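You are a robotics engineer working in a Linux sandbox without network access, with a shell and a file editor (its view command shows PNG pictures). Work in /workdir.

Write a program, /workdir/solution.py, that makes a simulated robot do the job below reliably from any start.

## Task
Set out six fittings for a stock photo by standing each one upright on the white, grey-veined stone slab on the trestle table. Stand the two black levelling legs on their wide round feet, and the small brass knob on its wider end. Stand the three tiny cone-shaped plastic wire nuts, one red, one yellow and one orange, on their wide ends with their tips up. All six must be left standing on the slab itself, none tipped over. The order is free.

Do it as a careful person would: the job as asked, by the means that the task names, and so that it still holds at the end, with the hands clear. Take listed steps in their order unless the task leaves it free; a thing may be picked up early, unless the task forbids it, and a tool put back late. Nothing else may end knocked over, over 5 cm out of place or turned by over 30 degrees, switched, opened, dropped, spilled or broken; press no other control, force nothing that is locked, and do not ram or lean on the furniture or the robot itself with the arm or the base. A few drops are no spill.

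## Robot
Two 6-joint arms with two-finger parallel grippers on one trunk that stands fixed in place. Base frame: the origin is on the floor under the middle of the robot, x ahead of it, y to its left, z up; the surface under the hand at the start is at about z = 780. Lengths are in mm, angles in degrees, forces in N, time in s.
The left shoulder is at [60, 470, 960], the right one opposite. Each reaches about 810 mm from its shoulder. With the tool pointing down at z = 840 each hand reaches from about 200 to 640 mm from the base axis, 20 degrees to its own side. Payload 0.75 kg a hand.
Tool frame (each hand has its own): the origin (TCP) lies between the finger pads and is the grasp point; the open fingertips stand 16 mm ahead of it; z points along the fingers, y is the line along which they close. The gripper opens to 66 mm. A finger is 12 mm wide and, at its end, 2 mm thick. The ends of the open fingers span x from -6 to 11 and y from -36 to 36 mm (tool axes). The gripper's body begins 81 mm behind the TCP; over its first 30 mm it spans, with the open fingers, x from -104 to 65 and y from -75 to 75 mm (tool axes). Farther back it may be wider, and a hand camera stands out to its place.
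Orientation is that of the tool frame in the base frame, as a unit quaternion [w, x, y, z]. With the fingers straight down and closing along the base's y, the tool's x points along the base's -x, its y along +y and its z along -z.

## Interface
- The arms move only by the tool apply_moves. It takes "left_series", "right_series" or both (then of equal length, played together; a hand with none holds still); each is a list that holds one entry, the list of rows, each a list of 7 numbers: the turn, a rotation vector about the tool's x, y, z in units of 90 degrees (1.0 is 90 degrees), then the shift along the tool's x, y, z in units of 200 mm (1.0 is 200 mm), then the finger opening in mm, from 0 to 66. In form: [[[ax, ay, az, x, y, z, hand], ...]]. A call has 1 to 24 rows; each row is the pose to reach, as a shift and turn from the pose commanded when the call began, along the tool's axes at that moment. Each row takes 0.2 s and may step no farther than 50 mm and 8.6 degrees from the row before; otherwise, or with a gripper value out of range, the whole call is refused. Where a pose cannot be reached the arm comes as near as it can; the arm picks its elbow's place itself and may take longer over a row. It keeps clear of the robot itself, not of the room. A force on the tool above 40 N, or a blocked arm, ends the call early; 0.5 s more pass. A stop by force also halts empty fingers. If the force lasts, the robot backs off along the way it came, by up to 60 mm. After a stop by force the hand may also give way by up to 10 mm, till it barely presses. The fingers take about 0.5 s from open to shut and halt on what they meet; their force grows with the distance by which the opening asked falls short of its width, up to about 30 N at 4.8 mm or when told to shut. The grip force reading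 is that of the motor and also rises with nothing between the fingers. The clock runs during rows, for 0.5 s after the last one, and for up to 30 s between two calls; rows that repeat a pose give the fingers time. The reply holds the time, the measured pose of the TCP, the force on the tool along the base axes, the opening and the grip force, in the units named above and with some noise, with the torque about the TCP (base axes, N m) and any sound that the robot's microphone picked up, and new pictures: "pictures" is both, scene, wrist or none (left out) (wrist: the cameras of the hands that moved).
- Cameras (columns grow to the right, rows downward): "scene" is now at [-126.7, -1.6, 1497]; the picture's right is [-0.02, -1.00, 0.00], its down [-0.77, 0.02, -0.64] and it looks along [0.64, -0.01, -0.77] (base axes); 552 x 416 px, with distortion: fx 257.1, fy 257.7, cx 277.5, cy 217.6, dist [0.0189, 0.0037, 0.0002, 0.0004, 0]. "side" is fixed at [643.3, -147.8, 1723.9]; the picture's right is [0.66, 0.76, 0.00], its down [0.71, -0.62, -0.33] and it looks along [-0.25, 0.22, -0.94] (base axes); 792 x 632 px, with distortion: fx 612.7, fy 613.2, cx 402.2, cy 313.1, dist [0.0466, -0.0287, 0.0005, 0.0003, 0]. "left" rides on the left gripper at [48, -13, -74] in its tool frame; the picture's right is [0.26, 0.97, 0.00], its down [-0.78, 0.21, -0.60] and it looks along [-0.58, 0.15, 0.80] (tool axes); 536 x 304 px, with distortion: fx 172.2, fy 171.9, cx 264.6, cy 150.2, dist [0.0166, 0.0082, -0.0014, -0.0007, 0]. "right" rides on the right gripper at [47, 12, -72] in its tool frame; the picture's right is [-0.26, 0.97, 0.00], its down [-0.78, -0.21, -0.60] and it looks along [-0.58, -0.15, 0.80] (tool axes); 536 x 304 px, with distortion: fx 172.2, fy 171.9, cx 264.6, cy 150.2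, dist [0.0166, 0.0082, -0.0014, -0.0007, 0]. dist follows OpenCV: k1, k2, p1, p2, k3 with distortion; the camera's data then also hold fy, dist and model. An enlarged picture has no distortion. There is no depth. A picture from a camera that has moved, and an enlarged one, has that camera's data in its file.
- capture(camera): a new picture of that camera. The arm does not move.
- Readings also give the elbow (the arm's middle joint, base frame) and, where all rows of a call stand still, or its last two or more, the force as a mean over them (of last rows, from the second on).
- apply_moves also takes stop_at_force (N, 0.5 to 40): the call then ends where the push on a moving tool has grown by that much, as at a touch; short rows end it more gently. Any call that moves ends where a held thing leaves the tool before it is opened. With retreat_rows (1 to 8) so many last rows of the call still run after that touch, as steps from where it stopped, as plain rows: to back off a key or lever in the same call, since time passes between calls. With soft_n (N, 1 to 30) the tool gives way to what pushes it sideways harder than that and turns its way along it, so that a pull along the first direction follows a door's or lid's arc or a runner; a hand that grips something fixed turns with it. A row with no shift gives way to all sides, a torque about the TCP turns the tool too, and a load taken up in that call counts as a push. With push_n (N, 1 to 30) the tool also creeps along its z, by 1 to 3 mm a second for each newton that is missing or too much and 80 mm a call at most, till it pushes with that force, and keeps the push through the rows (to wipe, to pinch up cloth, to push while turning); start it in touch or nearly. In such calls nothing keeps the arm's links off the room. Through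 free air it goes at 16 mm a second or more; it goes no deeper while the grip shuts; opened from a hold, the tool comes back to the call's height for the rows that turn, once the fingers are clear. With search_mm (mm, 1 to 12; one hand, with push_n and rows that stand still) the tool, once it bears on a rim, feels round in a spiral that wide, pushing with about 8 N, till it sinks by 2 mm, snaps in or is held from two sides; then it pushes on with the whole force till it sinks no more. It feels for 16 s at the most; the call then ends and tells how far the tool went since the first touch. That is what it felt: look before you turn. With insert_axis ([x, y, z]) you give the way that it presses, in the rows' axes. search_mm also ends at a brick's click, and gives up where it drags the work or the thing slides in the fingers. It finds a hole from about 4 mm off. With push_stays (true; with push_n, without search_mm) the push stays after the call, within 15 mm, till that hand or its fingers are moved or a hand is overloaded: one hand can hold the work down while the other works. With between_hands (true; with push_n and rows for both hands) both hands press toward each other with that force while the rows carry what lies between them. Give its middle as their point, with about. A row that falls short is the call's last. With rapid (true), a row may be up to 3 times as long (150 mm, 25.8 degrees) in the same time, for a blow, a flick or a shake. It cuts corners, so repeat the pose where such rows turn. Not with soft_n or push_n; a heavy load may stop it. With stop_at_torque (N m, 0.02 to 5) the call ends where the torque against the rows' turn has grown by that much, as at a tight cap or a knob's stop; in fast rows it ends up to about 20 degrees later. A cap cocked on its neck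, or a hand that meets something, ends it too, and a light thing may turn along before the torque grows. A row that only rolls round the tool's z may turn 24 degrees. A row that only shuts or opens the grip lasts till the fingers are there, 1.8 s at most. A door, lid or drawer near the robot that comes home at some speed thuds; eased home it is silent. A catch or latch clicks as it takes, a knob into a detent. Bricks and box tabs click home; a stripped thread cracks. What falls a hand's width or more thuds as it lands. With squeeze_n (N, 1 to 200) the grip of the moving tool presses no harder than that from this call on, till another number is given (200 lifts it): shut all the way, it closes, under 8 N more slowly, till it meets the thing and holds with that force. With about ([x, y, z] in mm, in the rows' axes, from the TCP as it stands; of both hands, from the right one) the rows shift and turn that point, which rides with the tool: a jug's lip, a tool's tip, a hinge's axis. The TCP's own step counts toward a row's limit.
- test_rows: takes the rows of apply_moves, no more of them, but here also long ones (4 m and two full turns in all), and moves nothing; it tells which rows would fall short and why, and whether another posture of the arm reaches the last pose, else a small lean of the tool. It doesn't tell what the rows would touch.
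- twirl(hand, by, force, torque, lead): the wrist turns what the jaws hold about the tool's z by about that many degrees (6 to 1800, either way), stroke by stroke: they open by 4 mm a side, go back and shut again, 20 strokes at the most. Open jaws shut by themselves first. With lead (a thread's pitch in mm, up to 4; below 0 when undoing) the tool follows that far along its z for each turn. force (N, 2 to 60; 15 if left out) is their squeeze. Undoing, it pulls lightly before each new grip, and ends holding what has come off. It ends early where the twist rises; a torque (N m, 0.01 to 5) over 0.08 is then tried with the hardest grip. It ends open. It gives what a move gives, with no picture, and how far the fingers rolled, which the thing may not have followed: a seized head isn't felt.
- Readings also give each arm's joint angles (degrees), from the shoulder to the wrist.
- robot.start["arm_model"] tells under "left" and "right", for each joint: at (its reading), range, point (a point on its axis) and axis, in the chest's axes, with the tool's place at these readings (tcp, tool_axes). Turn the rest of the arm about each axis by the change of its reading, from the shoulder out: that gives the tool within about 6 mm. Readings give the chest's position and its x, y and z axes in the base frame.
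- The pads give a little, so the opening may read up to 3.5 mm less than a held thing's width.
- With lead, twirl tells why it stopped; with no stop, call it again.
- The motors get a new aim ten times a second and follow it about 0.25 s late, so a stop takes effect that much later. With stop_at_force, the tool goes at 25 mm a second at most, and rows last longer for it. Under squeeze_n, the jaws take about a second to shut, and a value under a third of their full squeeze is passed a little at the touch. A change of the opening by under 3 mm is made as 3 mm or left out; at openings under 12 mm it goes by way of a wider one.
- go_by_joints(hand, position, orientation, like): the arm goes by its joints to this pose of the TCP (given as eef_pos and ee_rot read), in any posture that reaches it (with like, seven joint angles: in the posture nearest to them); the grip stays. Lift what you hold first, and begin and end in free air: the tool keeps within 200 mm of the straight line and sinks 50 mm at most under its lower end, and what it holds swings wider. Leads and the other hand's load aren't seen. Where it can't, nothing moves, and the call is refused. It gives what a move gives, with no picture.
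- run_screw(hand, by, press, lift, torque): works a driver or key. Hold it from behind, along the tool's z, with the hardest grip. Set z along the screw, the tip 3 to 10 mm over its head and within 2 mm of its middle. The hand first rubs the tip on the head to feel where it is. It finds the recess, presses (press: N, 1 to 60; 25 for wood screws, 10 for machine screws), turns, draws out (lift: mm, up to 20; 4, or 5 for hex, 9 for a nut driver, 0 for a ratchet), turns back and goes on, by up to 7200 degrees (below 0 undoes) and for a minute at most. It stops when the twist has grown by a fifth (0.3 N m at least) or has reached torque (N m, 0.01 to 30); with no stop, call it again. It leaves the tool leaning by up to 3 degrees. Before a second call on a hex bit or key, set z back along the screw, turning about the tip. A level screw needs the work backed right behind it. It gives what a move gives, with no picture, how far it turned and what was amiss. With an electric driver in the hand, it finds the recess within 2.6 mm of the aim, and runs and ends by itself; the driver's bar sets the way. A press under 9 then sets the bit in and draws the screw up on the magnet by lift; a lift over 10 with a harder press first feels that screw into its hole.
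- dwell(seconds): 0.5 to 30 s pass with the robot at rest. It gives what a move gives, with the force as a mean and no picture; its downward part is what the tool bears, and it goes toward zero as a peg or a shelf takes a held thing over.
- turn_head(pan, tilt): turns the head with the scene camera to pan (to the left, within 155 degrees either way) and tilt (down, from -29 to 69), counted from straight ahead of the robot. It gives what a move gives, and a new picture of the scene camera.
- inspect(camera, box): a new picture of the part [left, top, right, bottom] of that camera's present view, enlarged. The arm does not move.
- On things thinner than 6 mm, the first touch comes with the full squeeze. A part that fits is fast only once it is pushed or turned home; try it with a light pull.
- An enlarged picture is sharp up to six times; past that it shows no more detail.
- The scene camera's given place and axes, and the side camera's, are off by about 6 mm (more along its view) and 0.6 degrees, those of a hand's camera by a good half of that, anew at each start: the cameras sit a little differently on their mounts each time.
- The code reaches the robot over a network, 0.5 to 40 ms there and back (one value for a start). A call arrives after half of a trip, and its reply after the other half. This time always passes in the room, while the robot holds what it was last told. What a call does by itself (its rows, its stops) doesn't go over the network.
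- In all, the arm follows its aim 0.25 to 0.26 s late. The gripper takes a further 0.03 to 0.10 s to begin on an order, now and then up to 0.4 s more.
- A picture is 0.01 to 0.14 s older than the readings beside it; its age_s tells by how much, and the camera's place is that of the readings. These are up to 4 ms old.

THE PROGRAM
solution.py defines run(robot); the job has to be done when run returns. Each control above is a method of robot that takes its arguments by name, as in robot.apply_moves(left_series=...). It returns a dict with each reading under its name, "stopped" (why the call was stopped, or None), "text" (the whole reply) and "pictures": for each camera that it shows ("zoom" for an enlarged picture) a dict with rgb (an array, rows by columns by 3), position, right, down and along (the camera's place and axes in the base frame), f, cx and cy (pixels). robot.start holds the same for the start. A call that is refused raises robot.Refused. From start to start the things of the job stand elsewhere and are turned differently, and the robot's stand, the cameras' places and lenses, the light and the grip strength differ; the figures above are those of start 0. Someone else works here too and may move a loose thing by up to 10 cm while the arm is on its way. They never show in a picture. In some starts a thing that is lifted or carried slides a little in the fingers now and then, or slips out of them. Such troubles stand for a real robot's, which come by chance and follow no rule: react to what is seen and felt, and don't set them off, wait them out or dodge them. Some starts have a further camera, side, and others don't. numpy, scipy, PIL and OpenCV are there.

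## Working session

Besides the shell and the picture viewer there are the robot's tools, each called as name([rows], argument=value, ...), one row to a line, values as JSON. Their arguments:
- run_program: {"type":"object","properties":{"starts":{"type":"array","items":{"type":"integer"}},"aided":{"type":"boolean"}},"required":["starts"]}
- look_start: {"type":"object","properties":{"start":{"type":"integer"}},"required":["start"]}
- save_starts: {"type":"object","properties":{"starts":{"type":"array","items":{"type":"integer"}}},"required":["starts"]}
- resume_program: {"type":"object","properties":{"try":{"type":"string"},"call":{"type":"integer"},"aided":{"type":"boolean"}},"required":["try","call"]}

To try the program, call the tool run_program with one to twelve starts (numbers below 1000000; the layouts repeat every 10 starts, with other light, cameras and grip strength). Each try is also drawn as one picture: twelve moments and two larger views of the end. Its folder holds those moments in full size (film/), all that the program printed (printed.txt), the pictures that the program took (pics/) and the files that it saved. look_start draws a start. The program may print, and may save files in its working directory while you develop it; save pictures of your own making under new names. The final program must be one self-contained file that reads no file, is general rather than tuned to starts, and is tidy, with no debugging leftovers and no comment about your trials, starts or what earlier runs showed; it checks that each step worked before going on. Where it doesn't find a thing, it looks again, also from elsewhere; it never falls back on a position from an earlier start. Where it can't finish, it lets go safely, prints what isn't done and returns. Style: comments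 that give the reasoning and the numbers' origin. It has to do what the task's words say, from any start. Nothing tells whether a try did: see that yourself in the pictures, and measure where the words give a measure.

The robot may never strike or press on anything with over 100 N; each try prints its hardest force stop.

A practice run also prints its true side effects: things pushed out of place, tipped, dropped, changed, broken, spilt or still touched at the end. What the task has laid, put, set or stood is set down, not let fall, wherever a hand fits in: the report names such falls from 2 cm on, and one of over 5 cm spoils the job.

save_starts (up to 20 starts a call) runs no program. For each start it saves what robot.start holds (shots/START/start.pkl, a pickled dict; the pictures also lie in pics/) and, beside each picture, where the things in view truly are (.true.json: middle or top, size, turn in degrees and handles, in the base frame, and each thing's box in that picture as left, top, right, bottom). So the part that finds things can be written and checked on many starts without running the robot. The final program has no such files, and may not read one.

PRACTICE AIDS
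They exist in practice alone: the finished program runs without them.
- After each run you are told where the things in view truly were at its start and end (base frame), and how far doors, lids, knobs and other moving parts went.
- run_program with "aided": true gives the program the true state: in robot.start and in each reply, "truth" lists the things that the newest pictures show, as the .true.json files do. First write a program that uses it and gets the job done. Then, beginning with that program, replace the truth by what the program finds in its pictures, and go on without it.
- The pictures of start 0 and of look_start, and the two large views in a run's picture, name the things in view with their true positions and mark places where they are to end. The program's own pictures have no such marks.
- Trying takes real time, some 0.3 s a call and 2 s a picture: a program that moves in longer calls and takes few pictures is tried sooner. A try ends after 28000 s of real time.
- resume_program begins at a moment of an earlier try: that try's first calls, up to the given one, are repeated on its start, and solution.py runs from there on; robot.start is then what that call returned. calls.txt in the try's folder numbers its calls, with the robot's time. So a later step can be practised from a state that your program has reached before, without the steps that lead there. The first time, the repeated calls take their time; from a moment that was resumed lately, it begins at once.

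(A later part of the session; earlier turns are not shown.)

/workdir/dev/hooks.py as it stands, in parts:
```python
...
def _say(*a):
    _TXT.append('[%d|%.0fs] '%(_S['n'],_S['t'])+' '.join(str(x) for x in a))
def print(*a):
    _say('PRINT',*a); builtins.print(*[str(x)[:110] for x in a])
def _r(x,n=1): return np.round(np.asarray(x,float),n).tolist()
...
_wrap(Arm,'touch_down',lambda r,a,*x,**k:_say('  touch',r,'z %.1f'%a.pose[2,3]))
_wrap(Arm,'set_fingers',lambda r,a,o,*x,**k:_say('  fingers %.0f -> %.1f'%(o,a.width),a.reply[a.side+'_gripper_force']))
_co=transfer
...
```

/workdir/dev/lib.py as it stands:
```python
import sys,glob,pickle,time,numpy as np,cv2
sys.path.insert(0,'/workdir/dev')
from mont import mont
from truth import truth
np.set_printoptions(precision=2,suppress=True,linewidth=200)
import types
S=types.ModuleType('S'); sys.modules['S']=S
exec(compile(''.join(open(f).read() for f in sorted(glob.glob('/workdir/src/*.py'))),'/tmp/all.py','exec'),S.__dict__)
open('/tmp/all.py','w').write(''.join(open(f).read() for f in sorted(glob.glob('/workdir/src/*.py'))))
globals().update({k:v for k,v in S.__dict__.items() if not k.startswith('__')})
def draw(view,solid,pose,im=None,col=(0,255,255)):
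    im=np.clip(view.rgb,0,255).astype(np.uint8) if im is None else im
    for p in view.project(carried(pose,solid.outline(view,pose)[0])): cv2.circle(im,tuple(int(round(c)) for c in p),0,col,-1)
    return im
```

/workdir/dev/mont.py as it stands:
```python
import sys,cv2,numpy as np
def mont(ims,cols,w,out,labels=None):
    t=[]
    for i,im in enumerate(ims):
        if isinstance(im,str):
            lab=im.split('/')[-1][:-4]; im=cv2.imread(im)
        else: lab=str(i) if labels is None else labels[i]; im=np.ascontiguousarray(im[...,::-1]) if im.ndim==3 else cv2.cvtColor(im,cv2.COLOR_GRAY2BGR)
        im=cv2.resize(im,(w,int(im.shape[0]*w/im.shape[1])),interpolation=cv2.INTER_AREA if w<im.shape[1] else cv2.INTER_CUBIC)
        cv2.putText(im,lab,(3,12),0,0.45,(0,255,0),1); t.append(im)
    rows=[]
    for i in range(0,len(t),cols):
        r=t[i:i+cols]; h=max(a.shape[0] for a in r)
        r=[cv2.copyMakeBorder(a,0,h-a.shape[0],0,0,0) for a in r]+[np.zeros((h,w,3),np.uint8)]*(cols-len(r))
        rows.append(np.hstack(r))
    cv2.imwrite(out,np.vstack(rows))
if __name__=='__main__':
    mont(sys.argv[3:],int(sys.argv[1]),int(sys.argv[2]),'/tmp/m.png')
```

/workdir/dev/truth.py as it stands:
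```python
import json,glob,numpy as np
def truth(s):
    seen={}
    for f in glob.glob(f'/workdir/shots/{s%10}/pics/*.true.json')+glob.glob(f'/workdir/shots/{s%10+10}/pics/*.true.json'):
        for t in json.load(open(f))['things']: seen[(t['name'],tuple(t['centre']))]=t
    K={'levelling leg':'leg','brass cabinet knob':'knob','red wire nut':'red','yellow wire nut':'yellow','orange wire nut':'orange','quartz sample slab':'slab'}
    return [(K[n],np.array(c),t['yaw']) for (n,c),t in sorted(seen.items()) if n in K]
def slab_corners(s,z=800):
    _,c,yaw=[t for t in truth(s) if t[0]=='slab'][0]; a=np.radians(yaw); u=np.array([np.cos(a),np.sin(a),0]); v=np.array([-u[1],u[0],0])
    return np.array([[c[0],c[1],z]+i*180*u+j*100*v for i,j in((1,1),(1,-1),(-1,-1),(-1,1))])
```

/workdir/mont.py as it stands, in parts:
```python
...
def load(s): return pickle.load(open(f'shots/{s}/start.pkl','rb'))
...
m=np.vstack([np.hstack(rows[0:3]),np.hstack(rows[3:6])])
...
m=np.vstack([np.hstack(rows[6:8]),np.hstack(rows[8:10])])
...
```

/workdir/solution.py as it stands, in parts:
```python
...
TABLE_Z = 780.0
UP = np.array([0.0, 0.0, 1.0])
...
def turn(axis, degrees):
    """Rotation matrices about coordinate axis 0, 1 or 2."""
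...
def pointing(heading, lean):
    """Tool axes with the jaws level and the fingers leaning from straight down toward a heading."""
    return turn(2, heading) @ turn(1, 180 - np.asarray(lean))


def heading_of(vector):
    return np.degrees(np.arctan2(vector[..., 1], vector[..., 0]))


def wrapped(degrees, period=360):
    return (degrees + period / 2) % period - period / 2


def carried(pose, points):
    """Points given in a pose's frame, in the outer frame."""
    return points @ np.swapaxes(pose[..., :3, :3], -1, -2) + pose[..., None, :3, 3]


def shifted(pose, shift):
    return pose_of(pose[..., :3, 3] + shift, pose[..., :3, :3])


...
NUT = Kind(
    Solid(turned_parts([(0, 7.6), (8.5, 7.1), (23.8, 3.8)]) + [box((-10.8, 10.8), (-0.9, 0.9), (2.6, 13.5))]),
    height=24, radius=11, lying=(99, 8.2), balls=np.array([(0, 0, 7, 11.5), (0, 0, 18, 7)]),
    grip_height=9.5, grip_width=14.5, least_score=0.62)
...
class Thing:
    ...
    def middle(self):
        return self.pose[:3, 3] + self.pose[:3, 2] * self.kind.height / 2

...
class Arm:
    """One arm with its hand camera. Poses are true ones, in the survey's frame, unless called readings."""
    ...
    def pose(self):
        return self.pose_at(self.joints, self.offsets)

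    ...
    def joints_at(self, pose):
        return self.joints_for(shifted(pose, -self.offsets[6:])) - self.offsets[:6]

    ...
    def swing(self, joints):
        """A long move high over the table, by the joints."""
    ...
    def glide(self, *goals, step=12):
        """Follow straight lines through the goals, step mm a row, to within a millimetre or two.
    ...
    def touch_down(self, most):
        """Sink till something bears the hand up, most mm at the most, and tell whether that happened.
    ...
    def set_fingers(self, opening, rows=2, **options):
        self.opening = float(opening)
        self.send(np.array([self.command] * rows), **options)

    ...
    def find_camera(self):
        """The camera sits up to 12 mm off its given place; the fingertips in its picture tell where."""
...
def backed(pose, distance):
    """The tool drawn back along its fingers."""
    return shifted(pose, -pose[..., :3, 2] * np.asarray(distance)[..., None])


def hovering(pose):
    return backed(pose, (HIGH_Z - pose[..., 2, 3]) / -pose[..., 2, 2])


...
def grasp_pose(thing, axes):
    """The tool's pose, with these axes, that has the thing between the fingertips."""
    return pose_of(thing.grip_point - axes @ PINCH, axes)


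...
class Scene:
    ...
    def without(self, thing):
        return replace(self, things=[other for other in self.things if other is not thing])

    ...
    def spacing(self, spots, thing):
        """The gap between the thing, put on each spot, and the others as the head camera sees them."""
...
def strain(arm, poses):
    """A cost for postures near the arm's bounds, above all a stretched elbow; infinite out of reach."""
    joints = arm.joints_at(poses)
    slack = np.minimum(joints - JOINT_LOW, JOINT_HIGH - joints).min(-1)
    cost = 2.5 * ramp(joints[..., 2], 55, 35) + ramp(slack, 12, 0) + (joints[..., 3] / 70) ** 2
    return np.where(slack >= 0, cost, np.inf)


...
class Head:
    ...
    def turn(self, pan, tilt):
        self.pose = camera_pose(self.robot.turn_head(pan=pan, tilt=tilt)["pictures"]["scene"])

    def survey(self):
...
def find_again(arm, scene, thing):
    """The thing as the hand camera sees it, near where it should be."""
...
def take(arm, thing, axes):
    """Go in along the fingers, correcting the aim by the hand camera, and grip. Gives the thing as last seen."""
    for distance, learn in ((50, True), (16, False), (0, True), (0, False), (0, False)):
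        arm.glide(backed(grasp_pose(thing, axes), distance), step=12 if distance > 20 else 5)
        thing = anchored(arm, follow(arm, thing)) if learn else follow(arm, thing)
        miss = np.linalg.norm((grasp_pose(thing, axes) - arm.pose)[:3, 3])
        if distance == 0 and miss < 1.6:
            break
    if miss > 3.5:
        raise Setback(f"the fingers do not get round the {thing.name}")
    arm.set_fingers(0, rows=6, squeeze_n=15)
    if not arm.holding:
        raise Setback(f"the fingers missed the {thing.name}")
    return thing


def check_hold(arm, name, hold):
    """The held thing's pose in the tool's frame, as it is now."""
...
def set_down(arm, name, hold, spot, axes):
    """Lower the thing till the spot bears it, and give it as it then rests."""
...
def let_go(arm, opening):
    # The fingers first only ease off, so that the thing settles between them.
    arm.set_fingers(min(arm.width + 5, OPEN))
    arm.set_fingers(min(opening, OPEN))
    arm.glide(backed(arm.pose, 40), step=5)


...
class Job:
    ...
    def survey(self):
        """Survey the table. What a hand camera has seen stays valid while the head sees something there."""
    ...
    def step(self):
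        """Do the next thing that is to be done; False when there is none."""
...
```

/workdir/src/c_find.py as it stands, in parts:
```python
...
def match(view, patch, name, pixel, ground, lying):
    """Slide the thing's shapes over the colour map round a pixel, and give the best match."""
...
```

```bash
cd /workdir && grep -hE "TOPPLED|TRUTH|PRINT" runs/014*/log.txt | cut -c1-330; for d in runs/014*; do grep SURVEY $d/log.txt | tail -n 1; done; python3 - <<'E'
import sys; sys.path.insert(0,'dev')
from lib import *
ims=[]
for d in sorted(glob.glob('runs/014*')):
    L=[e for e in pickle.load(open(d+'/log.pkl','rb')) if e['k']=='look'][-4:]
    for e in L: ims.append(e['view'][0][:,100:436])
mont(ims,4,380,'/tmp/m.png')
E
```

```text
[52|53s] TOPPLED yellow wire nut [636.0, -83.0, 800.0] toward 161
[68|84s] TOPPLED orange wire nut [574.0, -53.0, 800.0] toward -76
[88|116s] TOPPLED red wire nut [604.0, 23.0, 800.0] toward -104
[105|150s] TOPPLED brass knob [639.0, -214.0, 780.0] toward -119
[142|171s] TRUTH {'name': 'brass cabinet knob', 'centre': [623.0, -222.0, 794.0], 'size': [31.0, 29.0, 28.0], 'yaw': 163.0, 'tilt': 113, 'foot_top_z': [769.0, 818.0]}
[144|178s] TRUTH {'name': 'red wire nut', 'centre': [614.0, 14.0, 806.0], 'size': [18.0, 14.0, 24.0], 'yaw': 75.0, 'tilt': 102, 'foot_top_z': [795.0, 818.0]}
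[147|181s] TRUTH {'name': 'yellow wire nut', 'centre': [637.0, -85.0, 806.0], 'size': [18.0, 14.0, 24.0], 'yaw': 158.0, 'tilt': 102, 'foot_top_z': [795.0, 818.0]}
[150|185s] TRUTH {'name': 'orange wire nut', 'centre': [581.0, -54.0, 806.0], 'size': [18.0, 14.0, 24.0], 'yaw': 106.0, 'tilt': 102, 'foot_top_z': [795.0, 818.0]}
[52|56s] TOPPLED brass knob [639.0, -65.0, 800.0] toward -78
[72|87s] TOPPLED red wire nut [618.0, -192.0, 800.0] toward -126
[92|122s] TOPPLED orange wire nut [362.0, -215.0, 780.0] toward -121
[112|156s] TOPPLED yellow wire nut [475.0, -348.0, 780.0] toward -90
[149|177s] TRUTH {'name': 'brass cabinet knob', 'centre': [640.0, -76.0, 815.0], 'size': [31.0, 29.0, 28.0], 'yaw': -170.0, 'tilt': 90, 'foot_top_z': [795.0, 834.0]}
[151|185s] TRUTH {'name': 'red wire nut', 'centre': [620.0, -205.0, 806.0], 'size': [18.0, 14.0, 24.0], 'yaw': -122.0, 'tilt': 102, 'foot_top_z': [795.0, 818.0]}
[153|186s] TRUTH {'name': 'yellow wire nut', 'centre': [501.0, -374.0, 786.0], 'size': [18.0, 14.0, 24.0], 'yaw': -7.0, 'tilt': 102, 'foot_top_z': [775.0, 798.0]}
[155|188s] TRUTH {'name': 'orange wire nut', 'centre': [341.0, -224.0, 785.0], 'size': [18.0, 14.0, 24.0], 'yaw': 117.0, 'tilt': 99, 'foot_top_z': [776.0, 793.0]}
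[142|171s] SURVEY slab [635.0, 60.0] lev(434,53)0.95 lev(415,342)0.94 ora-LYING(577,-56)0.86 bra-LYING(618,-224)0.85 red-LYING(608,11)0.82 yel*(630,-88)0.75
[149|177s] SURVEY slab [661.0, -83.0] lev(366,66)0.96 lev(475,189)0.95 ora-LYING(339,-219)0.92 red-LYING(618,-201)0.82 yel(496,-370)0.66 bra-LYING(643,-76)0.58
```

View /tmp/m.png

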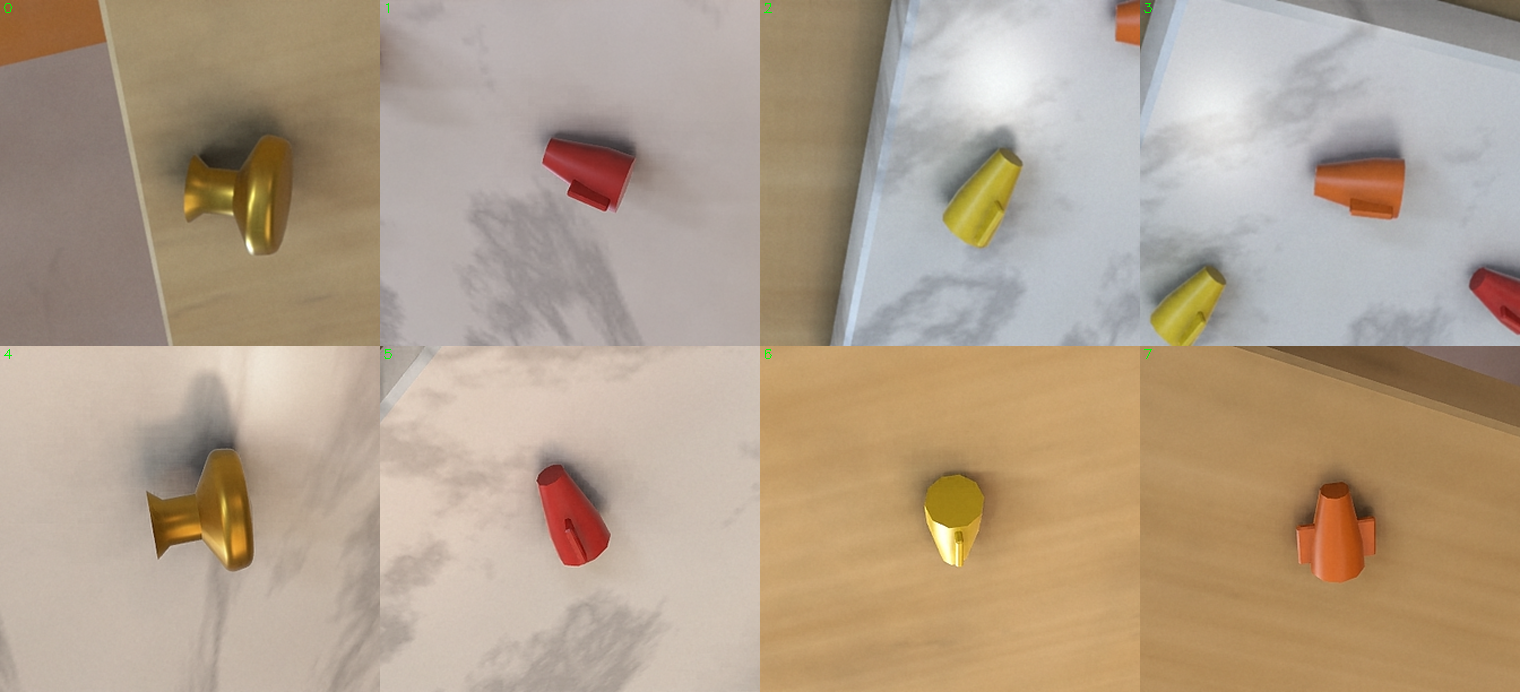

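```bash
cd /workdir && cat runs/009*/log.txt runs/011*/log.txt | python3 -c "
import sys,re
name=None;out=[]
for l in sys.stdin:
    if 'MOVE' in l: name=l.split()[2]
    m=re.search(r'wing (-?\d+)',l)
    if m: w=int(m.group(1))
    m=re.search(r'fingers 0 -> ([\d.]+)',l)
    if m and name in('red','yellow','orange'): out.append((abs(w),name[:3],float(m.group(1))))
print(sorted(out))
"; grep -h "fingers 0 ->" -B3 runs/009_start3/log.txt | grep -B3 -A3 STOPPED | cut -c1-200 | head -20;  grep -B4 -A1 STOPPED runs/009_start3/log.txt | cut -c1-200
```

```text
[(12, 'yel', 15.1), (40, 'yel', 18.6), (59, 'ora', 11.5), (63, 'red', 10.7), (65, 'ora', 10.4), (65, 'red', 9.3), (65, 'yel', 10.4), (66, 'red', 9.9), (66, 'yel', 10.7), (67, 'ora', 11.5), (67, 'red', 9.9), (67, 'red', 10.4), (67, 'yel', 10.7), (68, 'ora', 10.7), (69, 'ora', 10.2), (69, 'red', 9.9), (70, 'ora', 10.4), (70, 'red', 9.6), (70, 'red', 10.4), (70, 'red', 10.4), (70, 'yel', 10.9), (71, 'ora', 9.6), (71, 'red', 9.5), (71, 'red', 10.3), (71, 'red', 10.7), (71, 'yel', 10.0), (72, 'ora', 9.6), (72, 'ora', 10.4), (72, 'red', 10.5), (73, 'ora', 10.0), (73, 'ora', 10.4), (73, 'yel', 10.0), (76, 'red', 9.9), (77, 'yel', 10.2), (78, 'red', 9.5), (79, 'ora', 10.1), (79, 'red', 10.4), (80, 'yel', 10.3), (86, 'ora', 8.4), (86, 'yel', 11.0), (87, 'ora', 10.4), (88, 'yel', 9.9), (88, 'yel', 10.7), (88, 'yel', 10.9), (89, 'ora', 10.6), (89, 'ora', 10.6)]
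[184|192s]   follow [1.8, 0.5, -1.1] 0.96 miss [1.5, 1.4, 18.8] z 780.8 wing -65
[186|194s]   follow [0.4, -0.3, -0.6] 0.94 miss [-0.3, 1.5, 1.1] z 780.2 wing -65
[188|195s]   follow [0.3, -0.2, -0.0] 0.94 miss [0.3, 1.0, 1.0] z 780.2 wing -65
[189|198s]   fingers 0 -> 9.3 19.1
[190|200s] STOPPED stopped in row 5 (left hand): the held thing left the tool; the commanded pose is now the measured one
[190|200s] PRINT stopped in row 5 (left hand): the held thing left the tool; the commanded pose is now the measured one
--
[309|333s]   follow [3.3, -2.9, -0.4] 0.88 miss [-1.9, 1.1, 19.6] z 780.0 wing -30
[311|335s]   follow [0.3, -1.0, -0.2] 0.89 miss [0.8, -1.1, 1.5] z 779.8 wing -30
[313|336s]   follow [0.2, 0.2, 0.1] 0.89 miss [0.6, -0.7, 1.7] z 779.8 wing -30
[315|337s]   follow [-0.0, -0.0, -0.0] 0.89 miss [1.7, -0.6, 1.5] z 779.8 wing -30
[316|340s] STOPPED stopped in row 3 (left hand): the held thing left the tool; the commanded pose is now the measured one
[316|340s] PRINT stopped in row 3 (left hand): the held thing left the tool; the commanded pose is now the measured one
```

```bash
cd /workdir && for d in runs/009* runs/011*; do python3 - $d <<'E'
import sys,re
L=open(sys.argv[1]+'/log.txt').read().split('\n'); name=None
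for i,l in enumerate(L):
    if 'MOVE' in l: name=l.split()[2]; lean=re.search(r'lean (\d+)',l).group(1)
    if 'fingers 0 ->' in l and name in('red','yellow','orange'):
        f=re.search(r'miss (\[.*?\]) z ([\d.]+) wing (-?\d+)',L[i-1]); hs=[]
        for m in L[i+1:i+6]:
            if 'STOPPED' in m: hs.append('SLIP'); break
            g=re.search(r'hold w ([\d.]+) ([\d.]+) grip (\[.*?\])',m)
            if g: hs.append(g.group(1)+g.group(3).replace(' ',''))
        print(sys.argv[1][5:],name[:3],'l'+lean,f.group(1).replace(' ',''),'w',f.group(3),l.split('->')[1],'|',*hs[:3])
E
done
```

```text
009_start0 red l8 [-0.1,-0.7,0.8] w 76  9.9 14.4 | 9.9[2.1,-0.0,0.9] 9.9[1.8,-0.0,0.7] 9.9[1.9,0.0,1.5]
009_start0 ora l38 [-0.7,0.1,-0.1] w -67  11.5 13.4 | 11.5[-0.9,0.5,-0.5] 11.4[-1.3,0.6,-0.4] 11.4[-1.6,0.4,-0.5]
009_start0 yel l16 [1.3,0.4,0.3] w -71  10.0 13.5 | 10.0[1.9,-0.4,0.2] 10.0[2.1,-0.1,0.4] 10.0[1.9,0.5,1.1]
009_start1 red l16 [-0.5,-0.5,-0.7] w 69  9.9 13.3 | SLIP
009_start1 yel l16 [0.9,0.6,0.3] w 80  10.3 13.7 | 10.3[0.7,-0.1,0.4] 10.3[0.4,-0.2,0.7] 10.3[0.4,-0.1,0.8]
009_start1 red l16 [0.3,1.3,0.8] w -78  9.5 19.8 | 9.5[0.7,-0.4,1.0] 9.5[1.1,0.4,1.1] 9.5[0.8,0.4,1.5]
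009_start1 ora l38 [0.2,2.3,0.5] w 89  10.6 16.3 | 10.6[-0.4,-0.5,0.6] 10.6[-0.1,0.4,0.1] 10.6[-0.0,0.3,0.1]
009_start2 yel l24 [-0.8,0.1,-0.9] w 86  11.0 12.8 | 11.0[-1.2,-0.1,-0.7] 11.0[-1.3,0.6,-0.3] 11.0[-1.1,0.5,-0.7]
009_start2 red l16 [-1.1,0.2,-0.3] w -70  10.4 14.4 | 10.4[-1.1,0.0,0.7] 10.4[-1.6,0.2,2.1] 10.4[-1.8,0.0,2.8]
009_start2 ora l16 [-0.4,-0.4,1.2] w 86  8.4 20.3 | SLIP
009_start2 ora l16 [-0.7,0.2,-0.2] w 72  10.4 14.3 | 10.4[-0.6,-0.4,0.2] 10.4[-0.4,-0.4,-0.4] 10.4[-0.5,-0.5,-0.1]
009_start3 ora l24 [-0.1,-1.5,1.1] w 72  9.6 17.5 | 7.2[4.4,-0.7,7.3] 7.2[4.5,-0.3,8.1] 7.2[4.4,-0.2,8.7]
009_start3 red l8 [0.3,1.0,1.0] w -65  9.3 19.1 | SLIP
009_start3 red l8 [0.2,-0.6,0.1] w -70  9.6 14.3 | 9.6[1.1,-0.2,0.8] 9.6[1.4,0.5,1.1] 9.6[1.0,0.3,1.2]
009_start3 yel l45 [1.7,0.9,0.5] w -12  15.1 15.2 | 15.1[1.6,-0.0,0.1] 15.1[1.8,0.2,-0.2] 15.1[2.0,0.2,-0.1]
009_start4 red l16 [1.1,-0.6,-0.0] w 67  9.9 16.4 | 9.9[3.1,0.3,-1.6] 9.9[3.3,0.0,-0.3] 9.9[3.0,0.3,0.1]
009_start4 yel l38 [0.7,-0.4,0.1] w 88  10.9 13.6 | 10.9[0.8,0.1,-1.3] 10.9[1.1,0.2,-1.0] 10.9[1.2,0.3,-2.0]
009_start4 ora l24 [-0.4,1.2,0.5] w -65  10.4 14.7 | 10.4[1.3,0.6,-0.9] 10.4[1.3,0.5,-1.0] 10.4[1.4,0.3,-0.6]
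009_start5 red l24 [-1.3,-0.6,-0.2] w -71  10.7 14.4 | 10.7[-0.3,-0.7,-0.6] 10.4[-0.5,-0.1,1.0] 10.4[-0.6,-0.4,0.9]
009_start5 ora l16 [-0.7,0.3,-0.4] w -79  10.1 13.5 | SLIP
009_start5 ora l16 [-0.9,1.1,0.6] w 73  10.4 13.7 | 10.4[0.9,-0.3,4.0] 10.4[-0.8,0.3,4.8] 10.4[-1.0,-0.4,4.9]
009_start5 yel l45 [0.8,-0.6,0.1] w -70  10.9 14.6 | 10.9[1.1,-0.9,1.4] 10.9[0.7,-0.7,1.7] 10.9[0.9,-0.5,1.3]
009_start6 yel l31 [0.1,0.4,0.3] w 67  10.7 14.4 | 10.7[-0.4,1.1,0.8] 10.7[-1.0,0.0,0.8] 10.7[-0.8,-0.2,0.9]
009_start6 ora l31 [1.5,1.4,0.8] w -87  10.4 14.5 | 10.4[4.0,0.5,-1.0] 10.4[4.5,0.1,-1.9] 10.4[4.1,-0.0,-0.2]
009_start6 red l31 [-1.1,-0.9,0.4] w -63  10.7 13.4 | 10.7[-0.0,0.4,0.3] 10.7[0.0,0.5,0.2] 10.7[0.1,0.7,1.0]
009_start7 yel l24 [-0.3,-0.6,0.2] w 77  10.2 15.0 | 10.2[0.4,0.9,0.0] 10.2[0.3,0.7,0.8] 10.2[0.2,0.6,0.0]
009_start7 ora l16 [0.3,0.2,-0.2] w -69  10.2 14.9 | 10.2[1.6,-0.2,-0.2] 10.2[2.7,0.1,-0.7] 9.5[2.8,0.1,1.1]
009_start7 red l24 [0.5,-0.1,-0.1] w 72  10.5 14.5 | 10.5[1.4,-0.2,-0.6] 10.2[1.3,0.2,-1.2] 10.2[2.1,0.0,-1.2]
009_start8 yel l8 [0.9,0.0,-0.3] w 73  10.0 13.7 | 10.0[2.7,0.3,-2.1] 10.0[3.2,0.5,-0.5] 10.0[3.3,0.6,-0.0]
009_start8 ora l16 [0.2,-1.3,0.0] w -73  10.0 14.3 | 10.0[-0.6,-0.3,0.5] 10.0[-0.4,0.7,0.4] 10.0[-0.3,0.6,0.2]
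009_start8 red l16 [0.8,-0.5,1.1] w -71  9.5 13.8 | 9.5[2.4,-0.2,1.2] 9.5[2.8,-0.5,1.4] 9.5[3.0,0.5,0.7]
009_start9 yel l31 [0.6,0.1,1.4] w -65  10.4 13.5 | 10.0[3.6,0.4,0.6] 10.0[3.8,0.7,0.3] 10.0[4.0,0.4,0.3]
009_start9 red l8 [0.3,-1.3,-0.7] w 67  10.4 14.2 | 10.4[0.7,-0.9,-0.2] 10.4[0.5,-0.9,-0.2] 10.4[0.6,-0.4,-0.2]
009_start9 ora l31 [0.3,-0.8,0.6] w 68  10.7 13.2 | 10.4[4.1,-0.9,-0.2] 10.4[4.2,-0.6,-0.1] 10.4[4.1,-0.5,-0.8]
011_start1 yel l16 [0.6,0.5,0.6] w 88  9.9 18.7 | 9.9[0.9,0.1,0.5] 9.9[0.8,0.1,0.8] 9.9[0.6,-0.2,1.2]
011_start1 ora l38 [0.3,2.3,1.6] w -89  10.6 16.5 | 10.6[-0.7,-0.5,1.9] 10.6[-0.8,0.3,1.6] 10.6[-0.3,0.3,1.5]
011_start1 red l8 [0.3,1.6,-0.0] w -71  10.3 17.6 | 10.3[1.5,0.3,-2.2] 10.3[1.9,0.7,-0.6] 10.3[2.1,0.4,-0.7]
011_start3 red l16 [1.1,1.0,0.5] w -66  9.9 13.5 | 9.9[2.8,-0.5,-0.1] 9.9[2.7,0.1,0.1] 9.9[3.0,-0.2,-0.5]
011_start3 yel l38 [-0.7,0.2,-0.3] w -40  18.6 12.5 | 18.6[-0.9,-0.3,0.9] 18.6[0.3,0.1,-1.2] 18.6[0.5,-0.2,-1.7]
011_start3 ora l24 [0.3,0.0,1.6] w 71  9.6 19.6 | 9.6[1.4,-0.3,1.6] 9.6[2.4,-0.8,0.3] 9.6[1.8,-0.6,0.8]
011_start6 yel l31 [-0.9,0.5,0.9] w 88  10.7 13.0 | 10.7[-0.7,0.8,0.8] 10.7[-0.7,-0.1,1.1] 10.7[-1.0,0.0,0.9]
011_start6 ora l38 [0.6,0.2,-0.6] w 59  11.5 12.9 | 11.5[1.2,-0.1,-2.5] 11.5[1.3,-0.0,-2.4] 11.5[1.4,-0.1,-2.5]
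011_start6 red l38 [0.6,0.9,1.2] w -79  10.4 12.8 | 10.4[2.2,-0.4,0.3] 10.4[2.6,0.0,0.1] 10.4[2.1,-0.1,0.6]
011_start9 yel l31 [0.2,-0.7,0.0] w -66  10.7 13.2 | 10.7[1.4,0.5,-0.5] 10.7[1.2,0.4,-0.5] 10.7[1.3,0.5,-0.5]
011_start9 ora l24 [0.5,-0.1,0.8] w 70  10.4 13.6 | 10.4[1.0,-0.8,0.7] 10.4[1.2,-0.2,1.0] 10.4[1.5,-0.5,0.9]
011_start9 red l8 [0.4,-1.0,-0.4] w 70  10.4 14.6 | 10.4[1.4,-0.6,0.4] 9.6[2.6,-0.8,1.7] 9.6[1.9,-0.6,2.3]
```

```bash
cd /workdir && cat > dev/exp_grip.py <<'E'

def _run(robot):
    job=Job(robot); rng=np.random.default_rng(0)
    for arm in job.arms: arm.find_camera()
    job.head.turn(0,48); job.step(); job.step(); job.survey()
    cands=[(min(strain(a,grasp_pose(t,pointing(heading_of(t.middle-a.shoulder),8))),50)-job.scene.without(t).spacing(t.middle[None],t)[0]/100,k,a.side) for k,t in enumerate(job.scene.things) if t.kind is NUT for a in job.arms]
    _,k,side=min(cands); t=job.scene.things[k]; arm=[a for a in job.arms if a.side==side][0]; sc=job.scene.without(t)
    H=float(heading_of(t.middle-arm.shoulder)); sf=Arm.set_fingers; home=np.r_[t.middle[:2],TABLE_Z]
    arm.swing(arm.joints_at(hovering(grasp_pose(t,pointing(H,20))))); arm.set_fingers(38); t=find_again(arm,sc,t)
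    for rep in range(2):
      for sq in (5,9,15,22):
        for lean in (8,24,40):
            def f(self,o,rows=2,**kw):
                if 'squeeze_n' in kw: kw['squeeze_n']=sq; rows=9
                return sf(self,o,rows,**kw)
            Arm.set_fingers=f
            try:
                h=H+np.clip(wrapped(float(heading_of(t.pose[:3,0]))-H,180),-70,70)+(0,20)[rep]; ax=pointing(h,lean)
                arm.glide(backed(grasp_pose(t,ax),70)); t=find_again(arm,sc,replace(t,surveyed=None)); t=take(arm,t,ax); w0=arm.width; F=arm.reply[side+'_gripper_force']
                hold=np.linalg.inv(arm.pose)@t.pose; g=np.array([[0,0,9.5]]); g0=carried(hold,g)[0]; wing=wrapped(heading_of(t.pose[:3,0])-heading_of(arm.pose[:3,1]),180)
                hold=check_hold(arm,t.name,hold); g1=carried(hold,g)[0]; p=arm.pose
                arm.glide(shifted(p,30*UP),step=6); arm.glide(shifted(p,30*UP-70*turn(2,H)[:,0]),shifted(p,30*UP)); hold=check_hold(arm,t.name,hold); g2=carried(hold,g)[0]
                _say('EXP sq',sq,'lean',lean,'wing %d'%wing,'w',w0,arm.width,'F',F,'close',_r(g1-g0),'carry',_r(g2-g1))
                t=set_down(arm,t.name,hold,home,pointing(H,lean)); let_go(arm,38)
            except Setback as s:
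                _say('EXP sq',sq,'lean',lean,'FAIL',s)
                if arm.holding: arm.touch_down(60); let_go(arm,38)
                else: arm.glide(backed(arm.pose,50)); arm.set_fingers(38)
E
cat src/*.py dev/hooks.py dev/exp_grip.py > solution.py
```

```text
(no output)
```

run_program(starts=[0,3], aided=true)

```text
start 0: the program crashed; ended at 88 s after 98 calls; force stops 0; side effects: none; picture: runs/015_start0/film.png
truly, at the start (base frame, mm): levelling leg middle [432.0, 266.0, 825.0], turned 84.0 degrees; quartz sample slab middle [613.0, 82.0, 790.0], turned -83.0 degrees; levelling leg middle [638.0, 380.0, 825.0], turned -98.0 degrees; brass cabinet knob middle [525.0, -192.0, 794.0], turned -102.0 degrees; red wire nut middle [463.0, 133.0, 792.0], turned 146.0 degrees; yellow wire nut middle [435.0, 20.0, 792.0], turned -162.0 degrees; orange wire nut middle [427.0, -58.0, 792.0], turned 23.0 degrees; magazine slide middle [390.0, 569.0, 816.0], slid to 0.0 (shut 0.0, open 125.0); safety nose middle [519.0, 536.0, 810.0], slid to -0.0 (shut 0.0, open 6.0); strip of brads middle [419.0, 570.0, 810.0], turned 90.0 degrees; magazine catch middle [324.0, 581.0, 816.0], turned to -0.0 degrees (shut 0.0, open 90.0); nailer magazine middle [410.0, 569.0, 795.0], slid to -0.0 (shut 0.0, open 0.0)
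truly, at the end (base frame, mm): levelling leg middle [432.0, 266.0, 825.0], turned 84.0 degrees; quartz sample slab middle [613.0, 82.0, 790.0], turned -83.0 degrees; levelling leg middle [638.0, 380.0, 825.0], turned -98.0 degrees; brass cabinet knob middle [525.0, -192.0, 794.0], turned -102.0 degrees; red wire nut middle [465.0, 132.0, 792.0], turned 146.0 degrees; yellow wire nut middle [435.0, 20.0, 792.0], turned -162.0 degrees; orange wire nut middle [427.0, -58.0, 792.0], turned 23.0 degrees; safety nose middle [519.0, 536.0, 810.0], slid to -0.0 (shut 0.0, open 6.0); magazine slide middle [390.0, 569.0, 816.0], slid to 0.0 (shut 0.0, open 125.0); strip of brads middle [419.0, 570.0, 810.0], turned 90.0 degrees; nailer magazine middle [410.0, 569.0, 795.0], slid to -0.0 (shut 0.0, open 0.0); magazine catch middle [324.0, 581.0, 816.0], turned to -0.0 degrees (shut 0.0, open 90.0); spare strip of brads middle [745.0, 400.0, 782.0], turned -180.0 degrees
truly, parts that move: magazine slide slides from 0 (shut) to 125 (open) mm: 0 at the start, 0 to 0 on the way, 0 at the end; safety nose slides from 0 (shut) to 6 (open) mm: -0 at the start, -0 to -0 on the way, -0 at the end; magazine catch turns from 0 (shut) to 90 (open) degrees: -0 at the start, -0 to -0 on the way, -0 at the end; nailer magazine slides from 0 (shut) to 0 (open) mm: -0 at the start, -0 to -0 on the way, -0 at the end; air coupler lock sleeve turns from 0 (shut) to 60 (open) degrees: 0 at the start, 0 to 0 on the way, 0 at the end; nailer trigger slides from 0 (shut) to 6 (open) mm: -0 at the start, -0 to -0 on the way, -0 at the end; orbit sander battery latch turns from 0 (shut) to 22 (open) degrees: 0 at the start, 0 to 0 on the way, 0 at the end
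Traceback (most recent call last):
  File "solution.py", line 1493, in _run
    arm.glide(backed(grasp_pose(t,ax),70)); t=find_again(arm,sc,replace(t,surveyed=None)); t=take(arm,t,ax); w0=arm.width; F=arm.reply[side+'_gripper_force']
                                              ~~~~~~~~~~^^^^^^^^^^^^^^^^^^^^^^^^^^^^^^^^^
  File "solution.py", line 1437, in g
    r=f(*a,**k); after(r,*a,**k); return r
  File "solution.py", line 1160, in find_again
    raise Setback(f"the {thing.name} is not where it was")
<run_path>.Setback: the red wire nut is not where it was

During handling of the above exception, another exception occurred:

Traceback (most recent call last):
  File "solution.py", line 1472, in run
    try: _run(_Robot(robot))
         ~~~~^^^^^^^^^^^^^^^
  File "solution.py", line 1502, in _run
    else: arm.glide(backed(arm.pose,50)); arm.set_fingers(38)
          ~~~~~~~~~^^^^^^^^^^^^^^^^^^^^^
  File "solution.py", line 680, in glide
    raise Setback(f"the {self.side} arm cannot follow that way")
<run_path>.Setback: the left arm cannot follow that way

start 3: the program ran to its end; ended at 467 s after 452 calls; force stops 0; side effects: none; picture: runs/015_start3/film.png
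truly, at the start (base frame, mm): levelling leg middle [434.0, 77.0, 825.0], turned 59.0 degrees; quartz sample slab middle [663.0, 97.0, 790.0], turned 92.0 degrees; levelling leg middle [419.0, 275.0, 825.0], turned 160.0 degrees; brass cabinet knob middle [563.0, -219.0, 794.0], turned 3.0 degrees; red wire nut middle [325.0, 38.0, 792.0], turned -16.0 degrees; yellow wire nut middle [438.0, -120.0, 792.0], turned 13.0 degrees; orange wire nut middle [324.0, -103.0, 792.0], turned -116.0 degrees; safety nose middle [519.0, 536.0, 810.0], slid to -0.0 (shut 0.0, open 6.0); spare strip of brads middle [700.0, 350.0, 782.0], turned -180.0 degrees; magazine slide middle [390.0, 569.0, 816.0], slid to 0.0 (shut 0.0, open 125.0); strip of brads middle [419.0, 570.0, 810.0], turned 90.0 degrees; nailer magazine middle [409.0, 569.0, 795.0], slid to -0.0 (shut 0.0, open 0.0); magazine catch middle [324.0, 581.0, 816.0], turned to -0.0 degrees (shut 0.0, open 90.0)
truly, at the end (base frame, mm): levelling leg middle [434.0, 77.0, 825.0], turned 59.0 degrees; quartz sample slab middle [663.0, 97.0, 790.0], turned 92.0 degrees; levelling leg middle [419.0, 275.0, 825.0], turned 160.0 degrees; brass cabinet knob middle [563.0, -219.0, 794.0], turned 3.0 degrees; red wire nut middle [325.0, 38.0, 792.0], turned -16.0 degrees; yellow wire nut middle [426.0, -150.0, 792.0], turned 62.0 degrees; orange wire nut middle [324.0, -103.0, 792.0], turned -116.0 degrees; magazine slide middle [390.0, 569.0, 816.0], slid to 0.0 (shut 0.0, open 125.0); strip of brads middle [419.0, 570.0, 810.0], turned 90.0 degrees; magazine catch middle [324.0, 581.0, 816.0], turned to -0.0 degrees (shut 0.0, open 90.0); air hose coupler middle [348.0, 700.0, 854.0], turned -90.0 degrees; air coupler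 lock sleeve middle [348.0, 700.0, 853.0], turned to 0.0 degrees (shut 0.0, open 60.0); safety nose middle [519.0, 536.0, 810.0], slid to -0.0 (shut 0.0, open 6.0); nailer magazine middle [409.0, 569.0, 795.0], slid to -0.0 (shut 0.0, open 0.0); nailer trigger middle [466.0, 660.0, 809.0], slid to -0.0 (shut 0.0, open 6.0); brad nailer middle [439.0, 638.0, 808.0], turned -90.0 degrees
truly, parts that move: safety nose slides from 0 (shut) to 6 (open) mm: -0 at the start, -0 to -0 on the way, -0 at the end; magazine slide slides from 0 (shut) to 125 (open) mm: 0 at the start, 0 to 0 on the way, 0 at the end; nailer magazine slides from 0 (shut) to 0 (open) mm: -0 at the start, -0 to -0 on the way, -0 at the end; magazine catch turns from 0 (shut) to 90 (open) degrees: -0 at the start, -0 to -0 on the way, -0 at the end; air coupler lock sleeve turns from 0 (shut) to 60 (open) degrees: 0 at the start, 0 to 0 on the way, 0 at the end; nailer trigger slides from 0 (shut) to 6 (open) mm: -0 at the start, -0 to -0 on the way, -0 at the end
```

```bash
cd /workdir && for d in runs/015*; do echo $d; grep EXP $d/log.txt | cut -d' ' -f3- | cut -c1-150; done
```

```text
runs/015_start0
sq 5 lean 8 FAIL stopped in row 5 (left hand): the held thing left the tool; the commanded pose is now the measured one
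sq 5 lean 24 FAIL the fingers do not get round the red wire nut
sq 5 lean 40 FAIL the fingers do not get round the red wire nut
sq 9 lean 8 FAIL the fingers do not get round the red wire nut
sq 9 lean 24 FAIL the red wire nut is not where it was
runs/015_start3
sq 5 lean 8 wing 89 w 10.4 10.4 F 12.9 close [-0.1, -0.4, -0.3] carry [-0.2, 0.2, 0.2]
sq 5 lean 24 wing 89 w 10.4 10.4 F 13.1 close [-0.2, -0.8, -0.4] carry [0.1, 0.3, -0.0]
sq 5 lean 40 FAIL the right arm cannot follow that way
sq 9 lean 8 wing -89 w 9.9 9.9 F 16.6 close [-0.3, -0.6, 0.0] carry [-0.2, -0.1, -0.2]
sq 9 lean 24 wing -89 w 10.4 10.4 F 11.0 close [-1.6, -0.9, -0.4] carry [0.1, 0.3, -0.2]
sq 9 lean 40 FAIL the right arm cannot follow that way
sq 15 lean 8 wing -89 w 9.9 9.9 F 13.4 close [0.2, -1.1, -0.2] carry [-0.3, -0.3, -0.8]
sq 15 lean 24 wing -89 w 10.4 10.4 F 13.4 close [0.4, -1.2, -0.5] carry [-0.2, 0.2, -0.1]
sq 15 lean 40 FAIL the right arm cannot follow that way
sq 22 lean 8 FAIL the fingers do not get round the yellow wire nut
sq 22 lean 24 FAIL the fingers do not get round the yellow wire nut
sq 22 lean 40 FAIL the right arm cannot follow that way
sq 5 lean 8 FAIL the fingers do not get round the yellow wire nut
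sq 5 lean 24 FAIL the fingers do not get round the yellow wire nut
sq 5 lean 40 FAIL the fingers do not get round the yellow wire nut
sq 9 lean 8 FAIL the fingers do not get round the yellow wire nut
sq 9 lean 24 wing 69 w 9.6 9.6 F 8.6 close [-0.9, -2.8, 0.5] carry [-0.1, -0.0, -0.2]
sq 9 lean 40 FAIL the right arm cannot follow that way
sq 15 lean 8 FAIL the fingers do not get round the yellow wire nut
sq 15 lean 24 FAIL the fingers do not get round the yellow wire nut
sq 15 lean 40 wing 88 w 10.4 10.4 F 17.2 close [-0.1, -3.2, -0.6] carry [0.1, -0.0, -0.4]
sq 15 lean 40 FAIL the right arm cannot follow that way
sq 22 lean 8 FAIL the fingers do not get round the yellow wire nut
sq 22 lean 24 FAIL the fingers do not get round the yellow wire nut
sq 22 lean 40 FAIL the fingers do not get round the yellow wire nut
```

```bash
cd /workdir && sed -n 6,32p runs/015_start0/log.txt | cut -c1-170; echo; grep -B8 -m3 "do not get round" runs/015_start3/log.txt | cut -c1-170
```

```text
[39|30s]   fingers 38 -> 37.9 0.0
[40|30s]   again red raw [-0.1, 2.0, 0.5] [-0.2, 1.0, 0.7] 0.96 tilt 0.2 TRUE [463.0, 133.0, 792.0] yaw 146.0 tilt 0 z [780.0, 804.0]
[42|32s]   again red raw [-0.6, -0.4, -0.1] [-0.6, -0.4, -0.1] 0.96 tilt 0.2 TRUE [463.0, 133.0, 792.0] yaw 146.0 tilt 0 z [780.0, 804.0]
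[44|34s]   follow [-0.1, 0.0, 0.3] 0.97 miss [0.2, -0.1, 50.4] z 780.9 wing -89
[46|36s]   follow [-0.3, -0.3, -0.2] 0.95 miss [2.2, 0.0, 15.3] z 780.7 wing -88
[48|38s]   follow [0.1, 0.0, -0.4] 0.94 miss [0.9, 0.7, 0.5] z 780.3 wing -89
[49|42s]   fingers 0 -> 9.9 11.9
[50|42s]   hold w 9.9 0.96 grip [-0.2, -0.1, 1.0] tilt 0.4 low 780.5 F [4.8, -4.3, -1.0] TRUE [465.0, 132.0, 792.0] yaw 146.0 tilt 0 z [780.0, 804.0]
[51|45s] STOPPED stopped in row 5 (left hand): the held thing left the tool; the commanded pose is now the measured one
[51|45s] EXP sq 5 lean 8 FAIL stopped in row 5 (left hand): the held thing left the tool; the commanded pose is now the measured one
[53|48s]   fingers 38 -> 37.9 0.1
[55|50s]   again red raw [1.8, -0.9, 0.7] [1.8, -0.9, 0.7] 0.96 tilt 0.1 TRUE [465.0, 132.0, 792.0] yaw 146.0 tilt 0 z [780.0, 804.0]
[57|51s]   follow [-0.3, 0.1, 0.1] 0.97 miss [8.6, -0.3, 58.3] z 781.1 wing -89
[59|54s]   follow [0.0, -0.2, -0.3] 0.97 miss [6.7, 0.4, 25.3] z 780.8 wing -89
[61|56s]   follow [-0.0, -0.4, -0.6] 0.96 miss [8.0, 0.8, 10.4] z 780.2 wing -89
[63|58s]   follow [0.2, 0.2, 0.0] 0.96 miss [7.8, 0.4, 8.0] z 780.3 wing -89
[65|59s]   follow [-0.2, -0.1, 0.1] 0.96 miss [8.5, 0.9, 7.7] z 780.3 wing -89
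[65|59s] EXP sq 5 lean 24 FAIL the fingers do not get round the red wire nut
[67|62s]   fingers 38 -> 37.9 0.1
[69|64s]   again red raw [-0.0, -0.3, -0.4] [-0.0, -0.3, -0.4] 0.97 tilt 0.2 TRUE [465.0, 132.0, 792.0] yaw 146.0 tilt 0 z [780.0, 804.0]
[71|66s]   follow [0.2, -0.0, 0.8] 0.98 miss [6.2, 1.3, 56.1] z 781.3 wing -88
[73|68s]   follow [-0.5, -0.5, -0.3] 0.97 miss [8.0, 0.2, 22.0] z 781.0 wing -87
[75|70s]   follow [0.5, -0.1, -0.4] 0.94 miss [7.4, 0.9, 6.6] z 780.6 wing -86
[77|72s]   follow [-0.1, -0.0, -0.1] 0.94 miss [9.2, -0.1, 5.7] z 780.5 wing -86
[79|74s]   follow [-0.1, -0.1, 0.0] 0.95 miss [8.1, 0.9, 6.2] z 780.5 wing -85
[79|74s] EXP sq 5 lean 40 FAIL the fingers do not get round the red wire nut
[81|76s]   fingers 38 -> 37.9 0.1

[218|229s] EXP sq 15 lean 40 FAIL the right arm cannot follow that way
[220|232s]   fingers 38 -> 38.3 0.1
[222|235s]   again yel raw [-0.5, 1.2, 1.3] [-0.5, 1.2, 1.3] 0.94 tilt 0.3 TRUE [430.0, -122.0, 792.0] yaw 46.0 tilt 0 z [780.0, 804.0]
[224|236s]   follow [0.6, -0.2, 0.3] 0.96 miss [1.9, 2.7, 54.2] z 778.7 wing -83
[226|239s]   follow [0.2, 0.0, -0.3] 0.96 miss [-0.6, 2.8, 19.4] z 778.4 wing -84
[228|240s]   follow [0.7, 0.1, -0.2] 0.95 miss [-0.3, 1.6, 3.8] z 778.2 wing -84
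[230|242s]   follow [-0.3, -0.2, -0.3] 0.96 miss [1.7, 2.0, 4.3] z 777.9 wing -84
[232|243s]   follow [0.2, -0.1, -0.5] 0.96 miss [2.7, 1.3, 5.2] z 777.5 wing -84
[232|243s] EXP sq 22 lean 8 FAIL the fingers do not get round the yellow wire nut
[234|246s]   fingers 38 -> 38.3 0.1
[236|248s]   again yel raw [-0.0, -1.0, -0.3] [-0.0, -1.0, -0.3] 0.98 tilt 0.3 TRUE [430.0, -122.0, 792.0] yaw 46.0 tilt 0 z [780.0, 804.0]
[238|250s]   follow [0.2, -0.0, -0.0] 0.98 miss [-1.2, 2.4, 53.0] z 778.2 wing 89
[240|252s]   follow [1.3, 0.6, -0.2] 0.97 miss [0.3, 2.5, 19.8] z 778.0 wing 89
[242|254s]   follow [-0.2, 0.0, -0.2] 0.97 miss [2.7, 2.6, 4.2] z 777.7 wing -89
[244|255s]   follow [0.3, -0.1, 0.1] 0.96 miss [0.9, 2.9, 3.1] z 777.8 wing -89
[246|256s]   follow [-0.3, -0.3, -0.3] 0.97 miss [0.1, 1.7, 3.1] z 777.5 wing -89
[246|256s] EXP sq 22 lean 24 FAIL the fingers do not get round the yellow wire nut
--
[250|261s] EXP sq 22 lean 40 FAIL the right arm cannot follow that way
[252|264s]   fingers 38 -> 38.3 0.0
[254|267s]   again yel raw [0.1, 0.1, 0.8] [0.1, 0.1, 0.8] 0.95 tilt 0.3 TRUE [430.0, -122.0, 792.0] yaw 46.0 tilt 0 z [780.0, 804.0]
[256|268s]   follow [0.3, -0.2, 0.1] 0.96 miss [1.1, 2.4, 55.2] z 778.8 wing 72
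[258|271s]   follow [0.5, 0.3, -0.3] 0.97 miss [1.1, 2.7, 19.5] z 778.5 wing 71
[260|273s]   follow [0.6, 0.2, -0.0] 0.96 miss [0.4, 1.9, 5.2] z 778.5 wing 71
[262|274s]   follow [-0.1, -0.0, -0.2] 0.96 miss [1.9, 2.3, 6.0] z 778.3 wing 72
[264|276s]   follow [-0.2, 0.0, -0.2] 0.96 miss [2.0, 2.8, 6.5] z 778.1 wing 71
[264|276s] EXP sq 5 lean 8 FAIL the fingers do not get round the yellow wire nut
```

```bash
cd /workdir && python3 - <<'E'
import sys; sys.path.insert(0,'dev')
from lib import *
import re,collections
L=pickle.load(open('runs/015_start0/log.pkl','rb'))
for e in L:
    if e['k']=='call' and e['n']==51: print(e['rep']['text']); print(e['rep'].keys())
for d in ['runs/015_start3']+sorted(glob.glob('runs/011*'))+sorted(glob.glob('runs/014*')):
    for e in pickle.load(open(d+'/log.pkl','rb')):
        if e['k']=='call':
            l=[x for x in e['rep']['text'].split('\n') if not re.match(r'(t|left_|right_|chest|head pan)',x)]
            l=[x for x in l if not re.match(r'(played|Done|done|ok)',x)]
            if l and e['f']=='apply_moves' and d.endswith('015_start3') and 'all' not in l[0]: print(d,e['n'],e['f'],l[:2])
E
```

```text
t: 44.7
left_eef_pos: [464.0, 129.3, 834.1]
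left_ee_rot: [0.076, 0.29, 0.954, -0.021]
left_contact_force: [1.1, 0.0, 0.3]
left_torque: [0.06, -0.04, -0.05]
left_gripper_width: 0.0
left_gripper_force: 2.4
left_joint angles: [40.6, 37.0, 0.0, 79.1, -1.5, 55.0, 7.5]
left_elbow: [233.0, 321.0, 1163.9]
right_eef_pos: [416.2, -534.0, 1107.3]
right_ee_rot: [0.211, 0.088, 0.973, -0.018]
right_contact_force: [0.8, 1.7, 0.0]
right_torque: [-0.05, 0.05, -0.02]
right_gripper_width: 66.0
right_gripper_force: 0.1
right_joint angles: [-10.2, -14.9, 0.0, 100.3, 0.0, 70.3, 0.2]
right_elbow: [40.9, -467.0, 1264.9]
left joints allow a turn about the tool's z of: [180.0, -160.0]
chest position: [0.1, -0.2, 960.0]
chest axes: [[1.0, 0.0, 0.0], [0.0, 1.0, 0.0], [0.0, 0.0, 1.0]]
head pan, tilt: [-0.1, 48.1]
stopped in row 5 (left hand): the held thing left the tool; the commanded pose is now the measured one
dict_keys(['stopped', 'text', 't', 'left_eef_pos', 'left_ee_rot', 'left_contact_force', 'left_torque', 'left_gripper_width', 'left_gripper_force', 'left_joint angles', 'left_elbow', 'right_eef_pos', 'right_ee_rot', 'right_contact_force', 'right_torque', 'right_gripper_width', 'right_gripper_force', 'right_joint angles', 'right_elbow', "left joints allow a turn about the tool's z of", 'chest position', 'chest axes', 'head pan, tilt', 'stopped in row 5 (left hand)'])
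runs/015_start3 217 apply_moves ["right hand out of reach, approached as far as the arm can: row 5 (row 5: the arm can't take that pose from this posture; short by 3.0 mm and 2.0 degrees)", "right joints allow a turn about the tool's z of: [220.0, -150.0]"]
```

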